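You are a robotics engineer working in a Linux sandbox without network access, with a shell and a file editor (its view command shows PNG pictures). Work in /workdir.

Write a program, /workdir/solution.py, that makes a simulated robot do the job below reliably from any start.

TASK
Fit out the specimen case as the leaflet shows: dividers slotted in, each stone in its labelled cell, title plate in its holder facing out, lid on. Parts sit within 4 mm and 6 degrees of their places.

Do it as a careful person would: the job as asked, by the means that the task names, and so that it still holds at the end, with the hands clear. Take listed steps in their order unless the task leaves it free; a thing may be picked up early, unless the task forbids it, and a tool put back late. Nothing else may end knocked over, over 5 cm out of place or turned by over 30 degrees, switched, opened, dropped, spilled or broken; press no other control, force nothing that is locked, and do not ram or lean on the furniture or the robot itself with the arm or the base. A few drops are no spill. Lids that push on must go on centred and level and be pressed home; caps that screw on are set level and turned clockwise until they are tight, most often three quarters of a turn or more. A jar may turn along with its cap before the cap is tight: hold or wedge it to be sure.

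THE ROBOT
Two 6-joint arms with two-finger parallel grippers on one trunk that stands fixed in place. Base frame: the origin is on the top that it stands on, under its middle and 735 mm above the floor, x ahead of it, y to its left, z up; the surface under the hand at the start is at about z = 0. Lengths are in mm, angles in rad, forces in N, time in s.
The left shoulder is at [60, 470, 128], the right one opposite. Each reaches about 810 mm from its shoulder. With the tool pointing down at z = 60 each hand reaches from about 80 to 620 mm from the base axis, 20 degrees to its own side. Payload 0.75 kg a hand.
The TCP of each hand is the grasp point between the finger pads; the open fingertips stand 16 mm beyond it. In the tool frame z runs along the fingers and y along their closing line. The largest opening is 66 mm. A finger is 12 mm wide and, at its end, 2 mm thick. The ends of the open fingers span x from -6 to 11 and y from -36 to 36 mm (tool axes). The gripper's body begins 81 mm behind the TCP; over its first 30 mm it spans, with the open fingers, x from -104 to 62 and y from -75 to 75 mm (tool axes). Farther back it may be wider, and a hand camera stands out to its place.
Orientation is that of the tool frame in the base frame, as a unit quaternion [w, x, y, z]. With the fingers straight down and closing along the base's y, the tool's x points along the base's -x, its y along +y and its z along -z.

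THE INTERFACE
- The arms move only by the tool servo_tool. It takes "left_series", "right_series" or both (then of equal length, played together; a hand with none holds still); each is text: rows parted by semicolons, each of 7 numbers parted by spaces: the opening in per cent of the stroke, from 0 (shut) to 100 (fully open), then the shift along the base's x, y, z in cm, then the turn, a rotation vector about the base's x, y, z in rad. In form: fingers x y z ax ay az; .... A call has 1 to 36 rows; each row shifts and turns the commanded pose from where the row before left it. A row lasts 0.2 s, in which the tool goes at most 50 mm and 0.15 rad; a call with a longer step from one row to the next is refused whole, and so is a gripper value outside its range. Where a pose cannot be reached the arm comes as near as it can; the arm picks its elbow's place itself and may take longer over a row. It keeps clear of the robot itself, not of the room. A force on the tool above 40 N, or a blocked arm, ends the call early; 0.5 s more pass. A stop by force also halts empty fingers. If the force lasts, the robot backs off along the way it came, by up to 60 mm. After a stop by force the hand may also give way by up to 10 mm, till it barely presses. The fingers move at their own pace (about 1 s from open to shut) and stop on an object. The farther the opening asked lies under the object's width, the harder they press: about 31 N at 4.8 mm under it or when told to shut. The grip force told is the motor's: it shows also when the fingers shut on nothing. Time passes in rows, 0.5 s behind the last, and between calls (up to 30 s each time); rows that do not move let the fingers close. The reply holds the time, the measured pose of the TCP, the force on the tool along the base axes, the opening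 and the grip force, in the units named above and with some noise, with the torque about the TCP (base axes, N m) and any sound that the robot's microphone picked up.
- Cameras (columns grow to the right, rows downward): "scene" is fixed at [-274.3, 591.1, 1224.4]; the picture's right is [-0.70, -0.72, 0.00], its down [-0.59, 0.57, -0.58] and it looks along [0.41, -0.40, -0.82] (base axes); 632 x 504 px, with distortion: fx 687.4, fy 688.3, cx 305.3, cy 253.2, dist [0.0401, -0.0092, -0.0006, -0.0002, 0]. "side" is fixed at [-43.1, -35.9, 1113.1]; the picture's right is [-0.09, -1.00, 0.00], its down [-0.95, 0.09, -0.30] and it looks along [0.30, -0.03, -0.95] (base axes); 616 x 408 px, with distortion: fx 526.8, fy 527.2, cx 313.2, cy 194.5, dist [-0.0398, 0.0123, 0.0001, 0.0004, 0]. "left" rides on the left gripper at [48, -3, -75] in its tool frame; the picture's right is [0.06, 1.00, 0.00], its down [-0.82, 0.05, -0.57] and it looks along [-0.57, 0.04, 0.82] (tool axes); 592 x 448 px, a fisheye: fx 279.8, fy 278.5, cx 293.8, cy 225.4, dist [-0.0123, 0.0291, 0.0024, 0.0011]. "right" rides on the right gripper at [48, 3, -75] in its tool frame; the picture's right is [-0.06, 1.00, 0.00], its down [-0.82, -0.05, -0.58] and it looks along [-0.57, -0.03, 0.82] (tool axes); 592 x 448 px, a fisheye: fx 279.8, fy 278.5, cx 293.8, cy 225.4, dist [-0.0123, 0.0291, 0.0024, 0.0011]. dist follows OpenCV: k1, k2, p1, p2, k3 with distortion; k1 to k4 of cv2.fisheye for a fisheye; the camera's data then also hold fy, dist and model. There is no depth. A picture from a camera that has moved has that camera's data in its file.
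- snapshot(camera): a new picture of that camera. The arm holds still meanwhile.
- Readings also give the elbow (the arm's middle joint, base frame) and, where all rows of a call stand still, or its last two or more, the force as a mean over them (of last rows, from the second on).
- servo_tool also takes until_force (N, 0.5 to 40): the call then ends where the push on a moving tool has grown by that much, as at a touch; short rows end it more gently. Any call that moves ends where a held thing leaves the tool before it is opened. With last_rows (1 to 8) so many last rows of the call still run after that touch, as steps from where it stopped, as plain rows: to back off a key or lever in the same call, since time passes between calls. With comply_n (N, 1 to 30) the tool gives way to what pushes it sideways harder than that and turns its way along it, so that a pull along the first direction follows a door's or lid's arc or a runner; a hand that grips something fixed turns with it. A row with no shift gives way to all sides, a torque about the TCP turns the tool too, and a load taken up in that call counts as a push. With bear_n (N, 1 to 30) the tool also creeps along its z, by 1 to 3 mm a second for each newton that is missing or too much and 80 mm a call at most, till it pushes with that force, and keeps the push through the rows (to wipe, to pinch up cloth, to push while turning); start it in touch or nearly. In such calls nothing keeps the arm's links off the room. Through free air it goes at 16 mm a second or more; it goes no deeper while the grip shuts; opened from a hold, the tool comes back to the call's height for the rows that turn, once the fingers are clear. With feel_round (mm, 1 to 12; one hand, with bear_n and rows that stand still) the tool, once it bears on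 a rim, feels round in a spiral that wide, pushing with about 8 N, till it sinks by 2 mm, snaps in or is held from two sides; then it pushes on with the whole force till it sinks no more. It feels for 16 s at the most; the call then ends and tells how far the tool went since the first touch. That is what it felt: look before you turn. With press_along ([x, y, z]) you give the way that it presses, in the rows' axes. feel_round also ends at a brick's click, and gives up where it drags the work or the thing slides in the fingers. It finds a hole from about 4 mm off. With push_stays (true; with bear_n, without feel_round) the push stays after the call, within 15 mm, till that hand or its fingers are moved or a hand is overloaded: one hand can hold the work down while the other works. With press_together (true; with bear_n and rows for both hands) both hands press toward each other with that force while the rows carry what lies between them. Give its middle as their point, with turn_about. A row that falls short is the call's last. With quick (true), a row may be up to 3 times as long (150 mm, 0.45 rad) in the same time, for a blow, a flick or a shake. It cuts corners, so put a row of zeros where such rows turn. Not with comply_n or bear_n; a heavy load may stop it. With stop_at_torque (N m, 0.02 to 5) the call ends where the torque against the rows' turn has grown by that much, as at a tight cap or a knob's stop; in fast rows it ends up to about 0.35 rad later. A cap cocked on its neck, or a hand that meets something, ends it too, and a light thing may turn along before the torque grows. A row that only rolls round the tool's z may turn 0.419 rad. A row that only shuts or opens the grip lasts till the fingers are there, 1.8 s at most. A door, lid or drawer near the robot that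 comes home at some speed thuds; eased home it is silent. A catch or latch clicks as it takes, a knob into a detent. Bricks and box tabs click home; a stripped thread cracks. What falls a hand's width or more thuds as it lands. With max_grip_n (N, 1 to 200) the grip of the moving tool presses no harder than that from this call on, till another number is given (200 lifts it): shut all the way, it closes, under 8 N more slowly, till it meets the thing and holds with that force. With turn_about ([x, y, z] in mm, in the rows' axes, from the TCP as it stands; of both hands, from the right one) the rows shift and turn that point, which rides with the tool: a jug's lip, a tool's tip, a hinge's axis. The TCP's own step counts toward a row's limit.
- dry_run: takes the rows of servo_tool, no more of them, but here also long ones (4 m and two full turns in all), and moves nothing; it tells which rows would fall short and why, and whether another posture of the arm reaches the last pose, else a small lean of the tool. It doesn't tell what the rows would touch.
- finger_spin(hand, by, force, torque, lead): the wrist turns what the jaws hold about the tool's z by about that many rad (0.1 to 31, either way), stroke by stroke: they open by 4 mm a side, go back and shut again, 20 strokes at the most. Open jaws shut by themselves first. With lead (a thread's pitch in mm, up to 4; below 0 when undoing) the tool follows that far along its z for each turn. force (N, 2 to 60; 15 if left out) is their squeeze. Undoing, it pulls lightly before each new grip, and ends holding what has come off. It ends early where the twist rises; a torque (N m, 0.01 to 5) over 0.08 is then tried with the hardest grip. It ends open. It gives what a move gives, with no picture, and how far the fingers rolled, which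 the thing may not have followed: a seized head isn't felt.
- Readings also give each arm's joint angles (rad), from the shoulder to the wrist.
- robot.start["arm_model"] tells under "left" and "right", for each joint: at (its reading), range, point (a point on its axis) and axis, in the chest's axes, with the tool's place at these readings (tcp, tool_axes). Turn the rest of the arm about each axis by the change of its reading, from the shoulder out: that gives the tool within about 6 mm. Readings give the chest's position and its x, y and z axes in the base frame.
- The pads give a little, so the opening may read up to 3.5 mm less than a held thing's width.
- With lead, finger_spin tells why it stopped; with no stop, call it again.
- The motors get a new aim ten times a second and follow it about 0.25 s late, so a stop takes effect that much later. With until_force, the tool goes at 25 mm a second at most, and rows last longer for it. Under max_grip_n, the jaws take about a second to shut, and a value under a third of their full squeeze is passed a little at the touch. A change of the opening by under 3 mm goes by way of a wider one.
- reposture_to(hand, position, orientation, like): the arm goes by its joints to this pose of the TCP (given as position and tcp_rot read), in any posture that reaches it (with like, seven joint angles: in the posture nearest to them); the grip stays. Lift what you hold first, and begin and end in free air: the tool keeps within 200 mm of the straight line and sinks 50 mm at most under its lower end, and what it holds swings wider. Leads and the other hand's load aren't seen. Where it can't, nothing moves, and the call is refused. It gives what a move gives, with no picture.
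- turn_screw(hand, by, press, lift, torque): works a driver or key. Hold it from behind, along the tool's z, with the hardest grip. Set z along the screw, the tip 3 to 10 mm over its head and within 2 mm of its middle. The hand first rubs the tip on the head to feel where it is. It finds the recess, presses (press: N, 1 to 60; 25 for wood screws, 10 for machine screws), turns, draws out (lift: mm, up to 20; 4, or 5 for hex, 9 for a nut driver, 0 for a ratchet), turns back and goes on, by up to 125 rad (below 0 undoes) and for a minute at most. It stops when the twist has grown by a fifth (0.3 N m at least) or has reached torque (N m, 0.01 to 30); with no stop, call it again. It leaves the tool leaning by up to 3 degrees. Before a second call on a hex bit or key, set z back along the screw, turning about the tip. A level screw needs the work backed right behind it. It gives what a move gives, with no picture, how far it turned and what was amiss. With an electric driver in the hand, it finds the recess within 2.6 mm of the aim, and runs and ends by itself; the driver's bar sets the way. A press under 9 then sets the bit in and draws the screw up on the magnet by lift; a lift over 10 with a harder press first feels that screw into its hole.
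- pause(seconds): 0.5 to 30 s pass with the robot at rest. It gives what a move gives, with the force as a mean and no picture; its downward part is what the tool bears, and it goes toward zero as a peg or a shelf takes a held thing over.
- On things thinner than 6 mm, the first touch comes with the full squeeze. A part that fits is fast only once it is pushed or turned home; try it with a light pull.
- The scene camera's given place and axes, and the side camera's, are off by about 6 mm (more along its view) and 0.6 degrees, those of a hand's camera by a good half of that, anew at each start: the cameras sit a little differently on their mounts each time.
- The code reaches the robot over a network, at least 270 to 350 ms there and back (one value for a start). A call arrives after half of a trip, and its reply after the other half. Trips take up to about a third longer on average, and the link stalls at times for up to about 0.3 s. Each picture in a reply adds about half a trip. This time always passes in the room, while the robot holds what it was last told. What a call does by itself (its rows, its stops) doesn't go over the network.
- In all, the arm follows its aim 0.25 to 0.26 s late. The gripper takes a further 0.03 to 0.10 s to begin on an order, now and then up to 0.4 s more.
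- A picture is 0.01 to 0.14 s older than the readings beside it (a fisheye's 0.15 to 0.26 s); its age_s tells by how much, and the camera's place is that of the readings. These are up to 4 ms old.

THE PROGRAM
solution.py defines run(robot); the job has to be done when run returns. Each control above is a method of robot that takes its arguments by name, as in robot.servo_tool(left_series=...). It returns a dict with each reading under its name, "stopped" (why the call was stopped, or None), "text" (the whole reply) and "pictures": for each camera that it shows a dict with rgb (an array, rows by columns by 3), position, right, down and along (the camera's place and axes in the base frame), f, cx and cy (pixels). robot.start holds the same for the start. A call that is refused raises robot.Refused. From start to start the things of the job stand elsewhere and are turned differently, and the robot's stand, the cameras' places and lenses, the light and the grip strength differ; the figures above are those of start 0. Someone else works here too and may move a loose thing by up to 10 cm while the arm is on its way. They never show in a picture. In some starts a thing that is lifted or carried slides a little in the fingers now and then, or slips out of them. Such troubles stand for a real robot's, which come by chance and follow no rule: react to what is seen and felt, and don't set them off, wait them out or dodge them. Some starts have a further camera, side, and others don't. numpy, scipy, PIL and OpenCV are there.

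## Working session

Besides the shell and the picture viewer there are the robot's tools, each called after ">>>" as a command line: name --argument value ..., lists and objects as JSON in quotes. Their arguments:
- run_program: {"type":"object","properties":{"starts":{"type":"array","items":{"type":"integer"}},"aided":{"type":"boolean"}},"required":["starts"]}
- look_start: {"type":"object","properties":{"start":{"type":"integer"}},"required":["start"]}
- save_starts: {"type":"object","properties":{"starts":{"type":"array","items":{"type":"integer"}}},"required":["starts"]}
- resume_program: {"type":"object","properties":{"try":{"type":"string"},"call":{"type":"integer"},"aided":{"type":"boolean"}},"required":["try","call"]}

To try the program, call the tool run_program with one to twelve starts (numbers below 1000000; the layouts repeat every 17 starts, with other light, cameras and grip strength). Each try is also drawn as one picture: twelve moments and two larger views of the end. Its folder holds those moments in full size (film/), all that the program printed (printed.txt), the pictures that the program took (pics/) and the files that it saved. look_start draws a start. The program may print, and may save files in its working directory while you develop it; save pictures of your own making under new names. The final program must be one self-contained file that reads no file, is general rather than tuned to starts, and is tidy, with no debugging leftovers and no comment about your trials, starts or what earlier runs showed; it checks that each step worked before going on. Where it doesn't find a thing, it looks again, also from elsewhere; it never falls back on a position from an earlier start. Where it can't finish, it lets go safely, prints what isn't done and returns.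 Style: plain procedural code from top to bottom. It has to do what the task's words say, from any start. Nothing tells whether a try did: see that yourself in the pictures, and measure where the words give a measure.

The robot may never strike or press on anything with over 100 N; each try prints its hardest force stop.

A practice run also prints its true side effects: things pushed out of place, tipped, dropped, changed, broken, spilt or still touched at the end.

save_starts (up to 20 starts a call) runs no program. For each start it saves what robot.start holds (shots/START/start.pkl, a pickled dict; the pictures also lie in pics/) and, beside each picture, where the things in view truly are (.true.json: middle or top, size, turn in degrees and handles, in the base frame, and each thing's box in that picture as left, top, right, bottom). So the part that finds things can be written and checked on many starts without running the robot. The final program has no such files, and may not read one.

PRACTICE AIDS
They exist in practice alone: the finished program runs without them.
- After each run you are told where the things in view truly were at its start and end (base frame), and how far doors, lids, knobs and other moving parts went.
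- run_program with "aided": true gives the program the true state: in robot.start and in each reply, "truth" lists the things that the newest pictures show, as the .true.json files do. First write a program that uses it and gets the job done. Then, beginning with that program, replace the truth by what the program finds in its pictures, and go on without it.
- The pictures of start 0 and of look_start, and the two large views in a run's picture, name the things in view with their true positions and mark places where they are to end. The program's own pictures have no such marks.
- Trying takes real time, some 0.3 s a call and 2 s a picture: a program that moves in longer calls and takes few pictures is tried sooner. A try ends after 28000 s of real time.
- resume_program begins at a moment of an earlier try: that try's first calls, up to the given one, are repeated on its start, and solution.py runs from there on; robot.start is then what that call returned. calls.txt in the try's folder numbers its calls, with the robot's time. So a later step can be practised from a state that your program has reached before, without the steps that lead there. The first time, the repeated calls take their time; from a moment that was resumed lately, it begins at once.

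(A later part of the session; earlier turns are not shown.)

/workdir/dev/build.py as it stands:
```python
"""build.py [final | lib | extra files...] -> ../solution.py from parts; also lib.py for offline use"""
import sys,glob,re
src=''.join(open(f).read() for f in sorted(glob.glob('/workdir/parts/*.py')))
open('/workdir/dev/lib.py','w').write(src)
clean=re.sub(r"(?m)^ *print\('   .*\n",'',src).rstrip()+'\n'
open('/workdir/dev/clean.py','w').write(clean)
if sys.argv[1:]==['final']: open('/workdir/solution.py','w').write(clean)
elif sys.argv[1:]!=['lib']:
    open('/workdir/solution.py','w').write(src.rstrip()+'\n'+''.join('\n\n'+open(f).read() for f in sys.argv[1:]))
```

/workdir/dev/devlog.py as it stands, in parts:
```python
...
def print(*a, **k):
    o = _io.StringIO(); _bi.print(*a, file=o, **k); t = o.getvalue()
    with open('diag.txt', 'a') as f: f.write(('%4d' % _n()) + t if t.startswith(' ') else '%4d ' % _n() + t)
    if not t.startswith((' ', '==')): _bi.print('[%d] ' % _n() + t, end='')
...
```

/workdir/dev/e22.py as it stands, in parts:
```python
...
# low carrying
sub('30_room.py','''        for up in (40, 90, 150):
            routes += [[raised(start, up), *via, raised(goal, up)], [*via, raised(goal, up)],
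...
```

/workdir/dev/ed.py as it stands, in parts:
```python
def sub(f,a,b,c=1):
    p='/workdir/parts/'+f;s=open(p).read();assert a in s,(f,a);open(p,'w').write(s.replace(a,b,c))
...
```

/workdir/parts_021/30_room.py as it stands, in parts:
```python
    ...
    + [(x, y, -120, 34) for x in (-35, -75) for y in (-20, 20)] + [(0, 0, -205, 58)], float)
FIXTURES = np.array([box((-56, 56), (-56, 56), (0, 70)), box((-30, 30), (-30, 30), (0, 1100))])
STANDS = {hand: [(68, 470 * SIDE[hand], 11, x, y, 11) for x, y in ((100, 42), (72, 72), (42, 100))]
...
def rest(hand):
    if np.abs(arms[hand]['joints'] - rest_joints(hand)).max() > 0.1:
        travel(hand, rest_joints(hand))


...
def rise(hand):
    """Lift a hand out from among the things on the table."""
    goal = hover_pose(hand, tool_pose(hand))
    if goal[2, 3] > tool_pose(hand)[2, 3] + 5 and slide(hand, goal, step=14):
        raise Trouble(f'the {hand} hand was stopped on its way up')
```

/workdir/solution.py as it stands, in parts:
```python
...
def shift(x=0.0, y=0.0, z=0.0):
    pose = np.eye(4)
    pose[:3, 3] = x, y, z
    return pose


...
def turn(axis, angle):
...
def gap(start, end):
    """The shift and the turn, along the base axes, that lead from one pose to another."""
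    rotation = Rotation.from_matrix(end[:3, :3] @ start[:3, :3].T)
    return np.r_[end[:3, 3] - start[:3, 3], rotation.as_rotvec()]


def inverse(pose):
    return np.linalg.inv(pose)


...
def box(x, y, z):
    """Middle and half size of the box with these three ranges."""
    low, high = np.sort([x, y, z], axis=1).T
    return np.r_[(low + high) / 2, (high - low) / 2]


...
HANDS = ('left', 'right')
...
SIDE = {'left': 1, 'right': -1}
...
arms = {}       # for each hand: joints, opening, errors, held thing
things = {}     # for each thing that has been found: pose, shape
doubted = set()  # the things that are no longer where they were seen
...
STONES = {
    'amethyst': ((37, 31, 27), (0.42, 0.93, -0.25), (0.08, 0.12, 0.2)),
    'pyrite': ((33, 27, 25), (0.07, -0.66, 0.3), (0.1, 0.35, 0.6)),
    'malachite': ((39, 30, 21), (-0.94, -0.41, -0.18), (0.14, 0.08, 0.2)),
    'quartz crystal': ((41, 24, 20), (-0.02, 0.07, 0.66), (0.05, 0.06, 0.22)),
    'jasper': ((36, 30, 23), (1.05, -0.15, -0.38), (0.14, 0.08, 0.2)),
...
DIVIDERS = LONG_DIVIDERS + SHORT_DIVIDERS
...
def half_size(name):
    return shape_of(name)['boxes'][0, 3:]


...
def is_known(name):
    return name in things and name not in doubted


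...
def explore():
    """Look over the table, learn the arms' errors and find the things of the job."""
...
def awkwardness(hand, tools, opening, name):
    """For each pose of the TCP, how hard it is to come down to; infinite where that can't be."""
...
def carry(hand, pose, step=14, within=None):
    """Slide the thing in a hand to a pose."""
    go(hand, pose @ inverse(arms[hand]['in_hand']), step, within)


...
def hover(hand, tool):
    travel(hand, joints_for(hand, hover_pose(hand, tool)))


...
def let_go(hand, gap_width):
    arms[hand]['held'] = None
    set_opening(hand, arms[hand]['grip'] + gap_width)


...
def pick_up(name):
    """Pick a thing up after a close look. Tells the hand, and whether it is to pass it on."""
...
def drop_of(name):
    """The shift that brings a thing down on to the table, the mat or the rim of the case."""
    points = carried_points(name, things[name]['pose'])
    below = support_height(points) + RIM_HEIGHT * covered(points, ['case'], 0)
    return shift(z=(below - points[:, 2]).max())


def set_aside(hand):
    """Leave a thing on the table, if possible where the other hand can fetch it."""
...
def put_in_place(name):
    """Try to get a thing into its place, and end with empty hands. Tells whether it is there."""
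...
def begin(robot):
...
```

```bash
cd /workdir/dev; cat devlog.py x3.py; cat ../parts/75_stones.py ../parts/80_locate.py
```

```text
# ---- development wrapper ----
import pickle as _pk, copy as _cp, time as _tm, traceback as _tb
np.set_printoptions(suppress=True, linewidth=200, precision=2)
LOG = dict(calls=[], shots=[], marks=[], notes=[])
import builtins as _bi, io as _io
def print(*a, **k):
    o = _io.StringIO(); _bi.print(*a, file=o, **k); t = o.getvalue()
    with open('diag.txt', 'a') as f: f.write(('%4d' % _n()) + t if t.startswith(' ') else '%4d ' % _n() + t)
    if not t.startswith((' ', '==')): _bi.print('[%d] ' % _n() + t, end='')
class _Proxy:
    def __init__(s, r): s._r = r; s.start = r.start; s.Refused = r.Refused
    def __getattr__(s, n):
        f = getattr(s._r, n)
        def call(**k):
            r = f(**k)
            LOG['calls'].append((n, k, {a: b for a, b in r.items() if a != 'pictures'}))
            if r.get('stopped'): print('   [%d] stopped: %s' % (_n(), r['stopped']))
            t = r.get('text', '')
            for line in t.splitlines():
                if any(w in line.lower() for w in ('reach', 'sound', 'heard', 'thud', 'click')): print('   [%d] %s' % (_n(), line[:200]))
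            return r
        return call
_BASE = [0]
def _n(): return _BASE[0] + len(LOG['calls'])
def _state(): return _cp.deepcopy(dict(arms=arms, doubted=doubted, rests=rests, failed=failed_grasps, things={k: {a: b for a, b in v.items() if a != 'shots'} for k, v in things.items()}, session={k: v for k, v in session.items() if k not in ('robot', 'shots')}))
def mark(name): LOG['marks'].append((name, _n(), _state())); print('== [%d] %s  (cpu %.0f)' % (_n(), name, _tm.process_time())); _dump()
def _dump(): _pk.dump(LOG, open('log.pkl', 'wb'))
_photo = photograph
def photograph(hand):
    s = _photo(hand); s['call'] = _n()
    LOG['shots'].append(({k: v for k, v in s.items() if k != 'rgb'}, _state()))
    return s
_run = run
def run(robot):
    LOG['start'] = {a: b for a, b in robot.start.items() if a != 'pictures'}
    try: _run(_Proxy(robot))
    except Exception: print(_tb.format_exc())
    finally: mark('end')
_explore, _put = explore, put_in_place
def explore():
    _explore(); mark('explored')
def put_in_place(name):
    ok = _put(name); mark(name)
    return ok
# --------------------------------------------------------------------------
# Finding the stones and telling them apart
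# --------------------------------------------------------------------------

TONE_MIX = np.float32([[1, -1, 0], [0, -1, 1], [1 / 3, 1 / 3, 1 / 3]])
MAT_TINT, WOOD_TINT, CARD_TINT = np.array([(-0.17, 0.03), (0.14, -0.2), (0.01, -0.03)])

# In the order of the cells: length, width and height; redness, blueness and lightness; and how
# much those three vary with the light.
STONES = {
    'amethyst': ((37, 31, 27), (0.42, 0.93, -0.25), (0.08, 0.12, 0.2)),
    'pyrite': ((33, 27, 25), (0.07, -0.66, 0.3), (0.1, 0.35, 0.6)),
    'malachite': ((39, 30, 21), (-0.94, -0.41, -0.18), (0.14, 0.08, 0.2)),
    'quartz crystal': ((41, 24, 20), (-0.02, 0.07, 0.66), (0.05, 0.06, 0.22)),
    'jasper': ((36, 30, 23), (1.05, -0.15, -0.38), (0.14, 0.08, 0.2)),
    'ammonite': ((39, 37, 16), (0.23, -0.25, 0.07), (0.06, 0.07, 0.2)),
    'sodalite': ((36, 31, 25), (-0.36, 0.7, -0.06), (0.09, 0.12, 0.2)),
    'sulphur': ((35, 31, 26), (0.04, -0.96, 0.38), (0.05, 0.16, 0.22)),
    'obsidian': ((36, 28, 22), (-0.02, 0.11, -0.94), (0.06, 0.07, 0.3)),
    'rose quartz': ((35, 30, 25), (0.18, 0.14, 0.59), (0.07, 0.06, 0.2)),
    'fossil urchin': ((38, 36, 22), (-0.04, 0.06, 0.47), (0.05, 0.06, 0.2)),
    'carnelian': ((38, 27, 21), (0.51, -0.86, 0.03), (0.11, 0.12, 0.2))}


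def tones(shot, frame, size, scale):
    """A plan view in logarithms of redness, blueness and lightness; the card counts as white."""
    image, valid = plan_view(shot, frame, size, scale)
    return cv2.transform(np.log(image + 8), TONE_MIX) - arms[shot['hand']]['white'], valid


def learn_white(shots, card):
    """Take each camera's colour cast from the white card."""
    for hand in HANDS:
        arms[hand]['white'] = np.float32(0)
        views = [tones(shot, card, (120, 180), 3) for shot in shots if shot['hand'] == hand]
        arms[hand]['white'] = np.median(np.vstack([view[valid] for view, valid in views]),
                                        axis=0) * np.float32([1, 1, 0])


def is_ground(view):
    return np.minimum(length(view[..., :2] - MAT_TINT), length(view[..., :2] - WOOD_TINT)) < 0.14


def stone_spots(shots, middle, size, avoid):
    """Places, best first, where something of a stone's size stands out from table or mat."""
    frame = shift(*middle, 15)
    points = plan_points(frame, size, 4)
    free = ~covered(points, avoid, 5)
    angles = np.arange(12) * np.pi / 6
    steps = np.rint(np.c_[np.cos(angles), np.sin(angles)] * 7).astype(int)
    total, weight = 0, 0.1
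    for shot in shots:
        view, valid = tones(shot, frame, size, 2)
        view = cv2.resize(view, points.shape[1::-1], interpolation=cv2.INTER_AREA)
        view = cv2.GaussianBlur(view, (0, 0), 0.9)
        share = nearness(shot, points)
        valid = valid[::2, ::2] & free & (share > 0.02)
        valid[valid] = ~hidden(camera_pose(shot)[:3, 3], points[valid], set(things) - set(avoid))
        valid = cv2.erode(np.uint8(valid), np.ones((3, 3))) > 0
        known = np.array([np.roll(valid, step, (0, 1)) for step in steps])
        ground = np.array([np.roll(is_ground(view), step, (0, 1)) for step in steps]) & known
        contrasts = [length((view - np.roll(view, step, (0, 1))) * np.float32([1, 1, 0.5]))
                     for step in steps]
        contrast = np.sort(np.where(known, contrasts, 9), axis=0)[1]
        share *= valid & (known.sum(axis=0) > 6)
        total = total + share * contrast / (contrast + 0.15) * np.minimum(ground.sum(axis=0) / 6, 1)
        weight = weight + share
    score = cv2.GaussianBlur(total / weight, (0, 0), 1.3)
    spots = []
    while score.max() > 0.17 and len(spots) < 50:
        spots.append(points[np.unravel_index(score.argmax(), score.shape)])
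        score[length(points - spots[-1]) < 30] = 0
    return spots


def best_ring(scores):
    """For each ray (row), the step (column) at which a smooth closed line gains the most."""
    rays, steps = scores.shape
    bend = 0.035 * np.subtract.outer(np.arange(steps), np.arange(steps)) ** 2
    total, sources = np.zeros(steps), []
    for row in np.tile(scores, (2, 1)):
        sources.append((total - bend).argmax(axis=1))
        total = (total - bend).max(axis=1) + row
    line = [total.argmax()]
    for source in sources[:0:-1]:
        line.append(source[line[-1]])
    return np.roll(line[::-1][rays // 2:rays // 2 + rays], rays // 2)


def stone_outline(shot, middle):
    """Trace the stone that lies about here: its middle, its widths, its colours; or None."""
    angles, radii = np.arange(48) * np.pi / 24, np.arange(0, 32, 0.5)
    rays = np.c_[np.cos(angles), np.sin(angles)]
    for _ in range(3):
        view, valid = tones(shot, shift(*middle), (66, 66), 0.5)
        pixels = 65.5 + 2 * rays[:, None] * radii[:, None]
        polar = sample(cv2.GaussianBlur(view, (0, 0), 1.2), pixels)
        valid = sample(np.uint8(valid), pixels, cv2.INTER_NEAREST) > 0
        if valid[:, :40].mean() < 0.97:
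            return None
        ground = polar[:, -10:].mean(axis=1)
        change = polar - ground[:, None]
        tint, light = length(change[..., :2]), change[..., 2]
        unlike = (tint / 0.12) ** 2 + (light / np.where(light > 0, 0.2, 0.45)) ** 2
        unlike = cv2.blur(np.float32(unlike / (unlike + 1)), (7, 1))
        edge = length(np.gradient(polar, axis=1) * [1, 1, 0.6]) ** 2
        edge = edge / (edge + 0.025 ** 2)
        scores = edge + np.roll(unlike, 4, axis=1) - np.roll(unlike, -5, axis=1)
        # Beside a pale stone, what has the tint of wood is a shadow or the border of the mat.
        woody = length(polar[..., :2] - WOOD_TINT)
        pale = np.percentile(polar[:, 4:20, 2], 25) > np.median(ground[:, 2])
        overshoot = np.cumsum(woody < 0.12, axis=1) * (pale and np.median(woody[:, 4:16]) > 0.24)
        line = 14 + best_ring((scores - 0.2 * overshoot)[:, 14:54])
        hull = cv2.convexHull(np.float32(rays * radii[line, None]))
        offset = np.r_[cv2.minEnclosingCircle(hull)[0], 0]
        middle = middle + offset
        if length(offset) < 1.5:
            break
    inside = polar[(radii < 0.8 * radii[line, None]) & (radii > 2)]
    on_wood = ground[:, 0] - ground[:, 1] > 0.07
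    return {'middle': middle, 'widths': np.ptp(hull[:, 0] @ rays[:24].T, axis=0),
            'near': nearness(shot, middle), 'eye': camera_pose(shot)[:3, 3],
            'closed': np.sort(scores[np.arange(48), line])[:32].mean(),
            'free': is_ground(ground).mean(),
            'tone': np.median(inside, axis=0) - (0, 0, np.median(ground[:, 2] - 0.3 * on_wood))}


def outline_in_case(name, shot):
    """Find a stone that lies in the case by its colour: its middle and its widths; or None."""
    size, tone, variation = STONES[name]
    frame, eye = things['case']['pose'] @ shift(z=0.7 * size[2]), camera_pose(shot)[:3, 3]
    view, valid = tones(shot, frame, (180, 240), 2)
    points = plan_points(frame, (180, 240), 2)
    on_card = eye + (points[valid] - eye) * (eye[2] - CARD_HEIGHT - 1) / (eye[2] - frame[2, 3])
    valid[valid] = ~hidden(eye, on_card, STONES)
    for other in STONES:
        if 'seat' in things.get(other, {}):
            valid &= length(points - things[other]['pose'][:3, 3]) > 26
    valid = cv2.erode(np.float32(valid), np.ones((3, 3)))
    if valid.sum() < 100:
        return None
    view = cv2.GaussianBlur(view, (0, 0), 0.7)
    view[..., 2] -= np.percentile(view[valid > 0, 2], 60) - 0.35
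    stony = np.exp(-0.5 * length((view - tone) / np.add(variation, (0, 0, 0.3))) ** 2)
    bare = np.exp(-0.5 * length((view[..., :2] - CARD_TINT) / (0.035, 0.06)) ** 2)
    likeness = valid * stony / (stony + bare + 0.01)
    score = cv2.GaussianBlur(likeness, (0, 0), 3.5) / cv2.GaussianBlur(valid, (0, 0), 3.5).clip(0.8)
    score += 0.2 * (length((points - things[name]['pose'][:3, 3])[..., :2]) < 22)
    print('   in case', name, score.max().round(2))
    if score.max() < 0.55:
        return None
    near = length(points - points[np.unravel_index(score.argmax(), score.shape)]) < 23
    weights, angles = likeness[near] ** 2, np.arange(24) * np.pi / 24
    long_axis = np.linalg.eigh(np.cov(points[near, :2].T, aweights=weights))[1][:, 1]
    angles -= np.arctan2(long_axis[1], long_axis[0])
    return {'middle': np.average(points[near], axis=0, weights=weights), 'eye': eye,
            'widths': np.hypot(size[0] * np.cos(angles), size[1] * np.sin(angles))}


def mismatch(name, outline):
    """How unlike a traced outline is to the named stone."""
    size, tone, variation = STONES[name]
    blur = 2.0 + 6 * (1 - outline['near'])
    misses = np.r_[(outline['tone'] - tone) / variation,
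                   (outline['widths'].max() - size[0]) / (1.5 * blur),
                   (outline['widths'].min() - size[1]) / blur]
    vagueness = np.log(np.divide(variation, (0.07, 0.1, 0.2))).sum() / 2
    doubt = 12 * max(1.1 - outline['closed'], 0) + np.interp(outline['free'], (0.5, 0.75), (3, 0))
    return 3 * np.log1p(misses ** 2 / 5).sum() + vagueness + doubt


def support_height(points):
    """The height of what lies under some points: the case's card, the mat or the table."""
    return np.select([footprint(things[name]['pose'], things[name]['shape']['boxes'], points, 0)
                      for name in ('case', 'mat')], [CARD_HEIGHT, MAT_TOP], 0)


def note_stone(name, outline):
    """Enter a stone among the things; its frame's y runs the way in which it is narrowest."""
    widths, height = outline['widths'], STONES[name][0][2]
    narrowest = widths.argmin()
    widths = np.roll(widths, -narrowest)
    middle, eye = outline['middle'], outline['eye']
    level = support_height(middle + grid((-7, 0, 7), (-7, 0, 7), [0])).mean() + height / 2
    middle = eye + (middle - eye) * (level - eye[2]) / (middle[2] - eye[2])
    shape = make_shape([(0, 0, 0, widths[12] / 2 - 1, widths[0] / 2 - 1, height / 2)])
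    things[name] = {'shape': shape, 'widths': widths,
                    'pose': shift(*middle) @ turn('z', narrowest * np.pi / 24 - np.pi / 2)}
    doubted.discard(name)


def stone_costs(names, seen):
    """The mismatch of each name with a stone's outlines; the clearer views count for more."""
    return np.average([[mismatch(name, outline) for name in names] for outline in seen], axis=0,
                      weights=[outline['near'] / length(outline['eye'] - outline['middle']) ** 3
                               for outline in seen])


def find_stones(names, shots, middle=TABLE_MIDDLE, size=TABLE_SIZE):
    """Share out the names among the stones that the pictures show and that have none yet."""
    avoid = [name for name in things if name not in (*names, *doubted, 'mat')]
    sightings = []
    for spot in stone_spots(shots, middle, size, avoid):
        views = [shot for shot in sorted(shots, key=lambda shot: -nearness(shot, spot))
                 if nearness(shot, spot) > 0.1 and in_view(shot, spot[None])[0]
                 and not hidden(camera_pose(shot)[:3, 3], spot[None], names)[0]]
        outlines = filter(None, (stone_outline(shot, spot) for shot in views))
        seen = list(itertools.islice(outlines, 3))
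        if not seen or any(length(seen[0]['middle'] - other[0]['middle']) < 18
                           for other in sightings):
            continue
        best, second = np.sort(stone_costs(STONES, seen))[:2]
        if best < 9 and (best > 4 or second < best + 4 or seen[0]['near'] < 0.5):
            spot = seen[0]['middle']
            with contextlib.suppress(Trouble):
                shot = look(nearest_hand(spot), spot, spot + (0, 0, 200), names)
                seen = [*filter(None, [stone_outline(shot, spot)]), *seen]
        if best < 9:
            sightings.append(seen)
    costs = np.full((len(names), len(sightings) + len(names)), 8.0)
    for column, seen in enumerate(sightings):
        costs[:, column] = stone_costs(names, seen)
    for row, column in zip(*linear_sum_assignment(costs)):
        if column < len(sightings):
            note_stone(names[row], sightings[column][0])
            print('   %s %.1f next %.1f/%.1f' % (names[row], costs[row, column], np.sort(np.delete(costs[row], column))[0], np.sort(np.delete(costs[:, column], row), axis=0)[:1].sum()), things[names[row]]['pose'][:3, 3].round())


# --------------------------------------------------------------------------
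# Knowing where everything is
# --------------------------------------------------------------------------

LONG_DIVIDERS = ('first long divider', 'second long divider')
SHORT_DIVIDERS = ('first short divider', 'second short divider', 'third short divider')
DIVIDERS = LONG_DIVIDERS + SHORT_DIVIDERS
STRIPS = (*DIVIDERS, 'title plate')
FURNITURE = ('leaflet', 'shelf')
SHAPES = {'case': CASE, 'mat': MAT, 'leaflet': LEAFLET, 'shelf': SHELF, 'lid': LID,
          **dict.fromkeys(LONG_DIVIDERS, LONG_DIVIDER),
          **dict.fromkeys(SHORT_DIVIDERS, SHORT_DIVIDER), 'title plate': PLATE}
HALF_TURN = turn('z', np.pi)


def note(name, pose):
    """Enter where a part is; what sits in the case goes along with it."""
    things.setdefault(name, {'shape': SHAPES[name]})['pose'] = pose
    doubted.discard(name)
    for thing in things.values():
        if name == 'case' and 'seat' in thing:
            thing['pose'] = pose @ thing['seat']


def shape_of(name):
    return SHAPES.get(name) or things[name]['shape']


def half_size(name):
    return shape_of(name)['boxes'][0, 3:]


def foot_depth(name):
    """How far a thing reaches down from its frame."""
    return (shape_of(name)['boxes'][:, 5] - shape_of(name)['boxes'][:, 2]).max()


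def roll_of(pose):
    """How far a strip has rolled about its length from standing upright."""
    return np.arctan2(pose[2, 1], pose[2, 2])


def note_rest(name):
    """Enter the blocks between which a strip stands."""
    half_length, _, half_height = half_size(name)
    spans = [(-26, 26)] if name == 'title plate' else [
        (side * (half_length - 35), side * (half_length - 15)) for side in (-1, 1)]
    rests.append((things[name]['pose'] @ shift(z=-half_height),
                  np.array([box(span, (-14, 14), (0, 9.8)) for span in spans])))


def same_way(name, pose):
    """A pose, turned so that the part's ends have not changed places since it was last seen."""
    return pose @ HALF_TURN if pose[:3, 0] @ things[name]['pose'][:3, 0] < 0 else pose


def search_level(name, shots, middle=TABLE_MIDDLE, size=TABLE_SIZE):
    """The best pose for a part that stands level on the mat or on the table, and its quality."""
    shape = SHAPES[name]
    avoid = [other for other, thing in things.items() if other not in (name, *doubted)
             and (other != 'mat' or name == 'leaflet') and 'seat' not in thing]
    skip = [other for other in things if other not in avoid]
    spread = (3, 12, 0.5, 0.1, 1, 1) if name == 'leaflet' else (3, 2, 0.3, 0.1, 0.1, 1)
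    best = np.eye(4), 0.0
    for level in [0] if name in ('mat', 'leaflet') else [MAT_TOP, 0]:
        poses = search(shape, shift(z=level + foot_depth(name)), shots, middle, size, avoid)
        if name in things:
            poses = [same_way(name, pose) for pose in poses]
        best = max(best, *(fit(shape, pose, best_views(shots, shape, pose, 4), spread, skip)
                           for pose in poses), key=lambda found: found[1])
        print('   find', name, round(best[1], 2), best[0][:3, 3].round(), round(np.degrees(heading(best[0]))))
        if best[1] > 0.68:
            break
    return best


def likelihood(name, pose, shots):
    """How well (0 to 1) a part could lie like this, and show in the pictures."""
    part = SHAPES[name]['boxes'][0]
    points = apply(pose, part[:3] + part[3:] * grid((-1, -0.5, 0, 0.5, 1), (-1, 1), (-1, 1)))
    if covered(points, filter(is_known, FURNITURE), 15).mean() > 0.3:
        return 0.0
    above = (points[:, 2] - support_height(points)).min()
    shown = np.mean([in_view(shot, points) for shot in shots])
    return (np.interp(above, (-6, -2, 3, 45, 55), (0, 1, 1, 0.85, 0)) * min(0.4 + shown, 1)
            * (0.9 if pose[2, 2] < -0.7 else 1))


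def search_fallen(name, shots, middle=TABLE_MIDDLE, size=TABLE_SIZE):
    """The best pose for a part that may lie any way up or across other things, and its quality."""
    shape, avoid = SHAPES[name], list(filter(is_known, FURNITURE))
    shots = [without(shot, filter(is_known, things)) for shot in shots]
    lies = [shift(z=level) @ turn('x', roll) for level in (12, 24, 38, 52, 64)
            for roll in ((0, np.pi / 2) if name in STRIPS else [0])]
    poses = [pose for lie in lies for pose in search(shape, lie, shots, middle, size, avoid)[:4]]
    spread = np.array([6, 5, 5, 15 if name in STRIPS else 5, 5, 5])
    for scale, keep, rolls in ((1, 10, (0, -0.7, 0.7)), (0.7, 5, (0, np.pi)), (0.3, 1, ())):
        found = []
        for pose in poses:
            views = best_views(shots, shape, pose, 4)
            pose, quality = fit(shape, pose, views, spread * scale, things)
            found.append((pose, quality * likelihood(name, pose, views)))
        found = sorted(found, key=lambda fitted: -fitted[1])[:keep]
        poses = [pose @ turn('x', roll * (name in STRIPS)) for pose, _ in found for roll in rolls]
    print('   fallen', name, round(found[0][1], 2), found[0][0][:3, 3].round(), np.degrees([heading(found[0][0]), roll_of(found[0][0]), found[0][0][2, 0]]).round())
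    return found[0]


def find_part(name, shots, *region):
    """Enter a part if the pictures show it; one that has been handled may lie any way up."""
    pose, quality = search_level(name, shots, *region)
    found = quality > 0.45
    if name in things and name in (*STRIPS, 'lid'):
        # The edges of the case are easily taken for those of a part beside it.
        at_case = covered(apply(pose, SHAPES[name]['edges'][:, :3]), ['case'], 20)
        found = quality > 0.56 and at_case.mean() < 0.5
        fallen, fallen_quality = search_fallen(name, shots, *region)
        if fallen_quality > max(0.42, found * quality):
            pose, found = same_way(name, fallen), True
    if found:
        note(name, pose)


def find(name, shots, *region):
    if name not in STONES:
        return find_part(name, shots, *region)
    find_stones([name], shots, *region)
    for shot in shots:
        if name in doubted and (outline := outline_in_case(name, shot)):
            note_stone(name, outline)


def is_known(name):
    return name in things and name not in doubted


def find_again(name):
    """Look round the place where a thing was last seen, then over the whole table."""
    if name in things:
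        middle, shots = np.r_[things[name]['pose'][:2, 3], 25], []
        for aside in ((0, 60, 0), (0, -60, 0), (-70, 0, 0), (60, 0, 0)):
            with contextlib.suppress(Trouble):
                spot = middle + aside
                shots.append(look(nearest_hand(middle), spot, spot + (-40, 0, 270), things))
        if shots:
            find(name, shots, middle[:2], (480, 480))
    for height in (300, 350):
        if not is_known(name):
            find(name, [shot for hand in free_hands() for shot in survey(hand, height)])
    if not is_known(name):
        raise Lost(f'the {name} is nowhere to be seen')


def refit(name, pose, shots, spread, slides=(0,)):
    """Fit a part where it is thought to be, unless it shows clearly better farther off."""
    near = fit(SHAPES[name], pose, shots, spread, [name])
    far = max((fit(SHAPES[name], pose @ shift(along), shots, np.multiply(spread, 2.5), [name])
               for along in slides), key=lambda found: found[1])
    return far if far[1] > near[1] + 0.04 else near


def confirm(name, shot):
    """Make a thing's place exact from a close picture, in which it has to show where expected."""
    pose = things[name]['pose']
    if name in STONES and support_height(pose[None, :3, 3])[0] == CARD_HEIGHT:
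        if outline := outline_in_case(name, shot):
            return note_stone(name, outline)
    elif name in STONES:
        outline = stone_outline(shot, pose[:3, 3])
        print('   confirm', name, outline and round(mismatch(name, outline), 1))
        if outline and mismatch(name, outline) < 7:
            return note_stone(name, outline)
    else:
        spread = np.r_[2 * length(pose[:2, :3].T), 0.7 * np.abs(pose[2, :3])]
        if name == 'case':
            pose = shift(*pose[:2, 3], CARD_HEIGHT) @ turn('z', heading(pose))
            spread = 2, 2, 1, 0.2, 0.2, 0.7
        pose, quality = fit(SHAPES[name], pose, [shot], spread, [name])
        print('   confirm', name, round(quality, 2), (gap(things[name]['pose'], pose) * [1, 1, 1, 57, 57, 57]).round(1))
        # The lid's frame hides most of the case's edges from the hand that holds it.
        if quality > (0.33 if arms[shot['hand']]['held'] == 'lid' else 0.45):
            return note(name, pose)
    doubted.add(name)
    raise Trouble(f'the {name} is not where it was')


def explore():
    """Look over the table, learn the arms' errors and find the things of the job."""
    # Until it has been seen, the space beyond the hands counts as taken.
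    things['unseen'] = {'pose': np.eye(4), 'shape': make_shape(
        [box((495, 700), (-260, 260), (0, 310)), box((600, 850), (-260, -900), (0, 150))],
        screens=[])}
    shots, card_shots, card = calibrate()
    learn_white(card_shots, card)
    unseen = things.pop('unseen')
    note('case', card @ shift(-RING_OFFSET))
    find_part('mat', shots)
    if not is_known('mat'):
        raise Trouble('the mat was not found')
    find_part('leaflet', shots, things['mat']['pose'][:2, 3] + (270, 0), (304, 800))
    note('shelf', things['mat']['pose'] @ turn('z', np.pi * (things['mat']['pose'][0, 0] < 0)))
    for name in ('lid', *STRIPS):
        find_part(name, shots)
    for name in filter(is_known, STRIPS):
        note_rest(name)
    if not is_known('leaflet'):
        things['unseen'] = unseen
    find_stones(list(STONES), shots + card_shots)
```

```bash
cd /workdir; sed -n '/^def follow/,/^# Keeping/p' solution.py; sed -n '/^def support_height/,/^def [a-z_]*(.*\n/p' solution.py | head -60; cat shots/0/pics/*side.true.json 2>/dev/null | head -c 900; ls shots | head -3
```

```text
def follow(hand, path, boost=1.0):
    """Run through a list of joint angles, one a row, and ease off the motors at its end."""
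    arm = arms[hand]
    aims = [motor_aim(hand, arm['aimed'], 0)]
    for before, joints in zip([arm['joints'], *path], path):
        aims.append(motor_aim(hand, joints, boost * np.clip((joints - before) / 0.002, -1, 1)))
    aims += [aims[-1], aims[-1], motor_aim(hand, path[-1], 0)]
    stopped = servo(hand, [gap(a, b) for a, b in zip(aims, aims[1:])])
    # A small miss is partly chance, so only half of it is put down to the aim.
    miss = gap(tool_pose(hand), tool_pose(hand, path[-1]))
    by_chance = not stopped and length(miss[:3]) < 3.5
    arm['aimed'] = (arm['joints'] + path[-1]) / 2 if by_chance else arm['joints']
    return stopped


def paced(hand, path, step):
    """Rows along a dense path of joint angles, with a gentle start and end."""
    tools = links(hand, path)[1]
    strides = np.maximum(length(np.diff(tools[:, :3, 3], axis=0)) / step,
                         length(np.diff(tools[:, :3, :3], axis=0).reshape(-1, 9)) / 0.16)
    progress = np.r_[0, np.cumsum(strides + 1e-9)]
    speeds = np.minimum(1, 0.45 * np.arange(1, np.ceil(progress[-1] / 2) + 2))
    marks = np.cumsum(np.r_[speeds, speeds[::-1]])
    marks *= progress[-1] / marks[-1]
    return np.stack([np.interp(marks, progress, angles) for angles in path.T], axis=1)


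def straight_path(hand, start, end):
    """A dense path of joint angles along which the TCP goes straight from pose to pose."""
    way = gap(start, end)
    tools = []
    for share in np.linspace(0, 1, 3 + int(length(way[:3]) / 8 + length(way[3:]) / 0.05)):
        tools.append(to_pose(way * share) @ shift(*-start[:3, 3]) @ start)
        tools[-1][:3, 3] += start[:3, 3]
    return joints_for(hand, np.array(tools))


def slide(hand, goal, step=20):
    """Move the TCP in a straight line. Tells why the arm was stopped, if it was."""
    path = straight_path(hand, tool_pose(hand), goal)
    if joint_margin(path).min() < -0.1:
        raise Trouble(f'the {hand} arm cannot reach that far')
    return follow(hand, paced(hand, path, step))


def settle(hand, goal, within=0.7, lever=60):
    """Correct what the joints' friction has left, until the TCP is that near its goal."""
    for _ in range(3):
        miss = gap(tool_pose(hand), goal)
        if max(length(miss[:3]), length(miss[3:]) * lever) < within:
            return
        if length(miss[:3]) > 8 or length(miss[3:]) > 0.05:
            slide(hand, goal)
        else:
            follow(hand, [joints_for(hand, goal)], boost=0.7)


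def set_opening(hand, opening):
    arms[hand]['opening'] = min(opening, FULL_OPENING)
    servo(hand, np.zeros((4, 6)))


# --------------------------------------------------------------------------
# Keeping clear of things
def support_height(points):
    """The height of what lies under some points: the case's card, the mat or the table."""
    return np.select([footprint(things[name]['pose'], things[name]['shape']['boxes'], points, 0)
                      for name in ('case', 'mat')], [CARD_HEIGHT, MAT_TOP], 0)


def note_stone(name, outline):
    """Enter a stone among the things; its frame's y runs the way in which it is narrowest."""
    widths, height = outline['widths'], STONES[name][0][2]
    narrowest = widths.argmin()
    widths = np.roll(widths, -narrowest)
    middle, eye = outline['middle'], outline['eye']
    level = support_height(middle + grid((-7, 0, 7), (-7, 0, 7), [0])).mean() + height / 2
    middle = eye + (middle - eye) * (level - eye[2]) / (middle[2] - eye[2])
    shape = make_shape([(0, 0, 0, widths[12] / 2 - 1, widths[0] / 2 - 1, height / 2)])
    things[name] = {'shape': shape, 'widths': widths,
                    'pose': shift(*middle) @ turn('z', narrowest * np.pi / 24 - np.pi / 2)}
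    doubted.discard(name)


def stone_costs(names, seen):
    """The mismatch of each name with a stone's outlines; the clearer views count for more."""
    return np.average([[mismatch(name, outline) for name in names] for outline in seen], axis=0,
                      weights=[outline['near'] / length(outline['eye'] - outline['middle']) ** 3
                               for outline in seen])


def find_stones(names, shots, middle=TABLE_MIDDLE, size=TABLE_SIZE):
    """Share out the names among the stones that the pictures show and that have none yet."""
    avoid = [name for name in things if name not in (*names, *doubted, 'mat')]
    sightings = []
    for spot in stone_spots(shots, middle, size, avoid):
        views = [shot for shot in sorted(shots, key=lambda shot: -nearness(shot, spot))
                 if nearness(shot, spot) > 0.1 and in_view(shot, spot[None])[0]
                 and not hidden(camera_pose(shot)[:3, 3], spot[None], names)[0]]
        outlines = filter(None, (stone_outline(shot, spot) for shot in views))
        seen = list(itertools.islice(outlines, 3))
        if not seen or any(length(seen[0]['middle'] - other[0]['middle']) < 18
                           for other in sightings):
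            continue
        best, second = np.sort(stone_costs(STONES, seen))[:2]
        if best < 9 and (best > 4 or second < best + 4 or seen[0]['near'] < 0.5):
            spot = seen[0]['middle']
            with contextlib.suppress(Trouble):
                shot = look(nearest_hand(spot), spot, spot + (0, 0, 200), names)
                seen = [*filter(None, [stone_outline(shot, spot)]), *seen]
        if best < 9:
            sightings.append(seen)
    costs = np.full((len(names), len(sightings) + len(names)), 8.0)
    for column, seen in enumerate(sightings):
        costs[:, column] = stone_costs(names, seen)
    for row, column in zip(*linear_sum_assignment(costs)):
        if column < len(sightings):
            note_stone(names[row], sightings[column][0])


# --------------------------------------------------------------------------
# Knowing where everything is
# --------------------------------------------------------------------------

{"time_s": 0.0, "things": [{"name": "specimen case", "centre": [397.0, 0.0, 35.0], "size": [266.0, 211.0, 52.0], "yaw": -90.0, "tilt": 0, "foot_top_z": [9.0, 61.0], "box": [216, 100, 345, 204]}, {"name": "short divider", "centre": [520.0, -300.0, 22.0], "size": [191.0, 4.0, 26.0], "yaw": -90.0, "tilt": 0, "foot_top_z": [9.0, 35.0], "box": [363, 93, 384, 102]}, {"name": "short divider", "centre": [480.0, -300.0, 22.0], "size": [191.0, 4.0, 26.0], "yaw": -90.0, "tilt": 0, "foot_top_z": [9.0, 35.0], "box": [366, 109, 397, 117]}, {"name": "short divider", "centre": [440.0, -300.0, 22.0], "size": [191.0, 4.0, 26.0], "yaw": -90.0, "tilt": 0, "foot_top_z": [9.0, 35.0], "box": [368, 123, 434, 132]}, {"name": "long divider", "centre": [250.0, 295.0, 22.0], "size": [253.0, 4.0, 26.0], "yaw": -90.0, "tilt": 0, "foot_top_z": [9.0, 35.0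], "box": [93, 222, 208, 236]}, {"name": "long divider", "centre"0
1
10
```

```bash
cd /workdir/dev; export OMP_NUM_THREADS=1; cat > e32.py <<'E'
from ed import *
sub('30_room.py',"FIXTURES = np.array([box((-56, 56), (-56, 56), (0, 70)), box((-30, 30), (-30, 30), (0, 1100))])",
"""# The mast between the arms, and its round foot.
FIXTURES = np.array([box((-30, 30), (-30, 30), (0, 1100)), box((-34, 34), (-34, 34), (0, 120))]
                    + [(0, 0, 29, 54 * np.cos(angle), 54 * np.sin(angle), 29)
                       for angle in np.radians(range(10, 90, 10))])""")
E
python e32.py; cat > x7.py <<'E'
def beside_mast(name, r, b, rel):
    hand, _ = pick_up(name)
    hold = inverse(arms[hand]['in_hand'])
    poses = np.array([shift(r*np.cos(s*b), r*np.sin(s*b), half_size(name)[2] + up) @ turn('z', s*b + t*rel + k*np.pi)
                      for s in (SIDE[hand],) for t in (1, -1) for k in (0, 1) for up in (1, 5)])
    cost = awkwardness(hand, poses @ hold, arms[hand]['grip'] + 10, name)
    print('beside mast', name, hand, cost.round(), poses[cost.argmin()][:3, 3].round())
    if not np.isfinite(cost.min()):
        return set_aside(hand)
    pose = poses[cost.argmin()]
    hover(hand, pose @ hold)
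    carry(hand, pose, within=1.6)
    print('miss', gap(pose, things[name]['pose']).round(1))
    let_go(hand, 8)
    things[name]['pose'] = drop_of(name) @ things[name]['pose']
    rise(hand)
    doubted.add(name)


def run(robot):
    begin(robot)
    explore()
    for name in DIVIDERS:
        put_in_place(name)
    rng = np.random.default_rng(int(abs(robot.start['left_position'][1]) * 100))
    for name in STONES:
        if name in ('quartz crystal', 'ammonite') and rng.random() < 0.5 and is_known(name):
            try:
                beside_mast(name, rng.uniform(70, 76), rng.uniform(0.1, 1.6), rng.uniform(0, 0.9))
            except Trouble as t:
                print('test', t)
        put_in_place(name)
    for hand in HANDS: rest(hand)
E
python build.py x7.py devlog.py; grep -n "^SIDE" ../solution.py
```

```text
103:SIDE = {'left': 1, 'right': -1}
```

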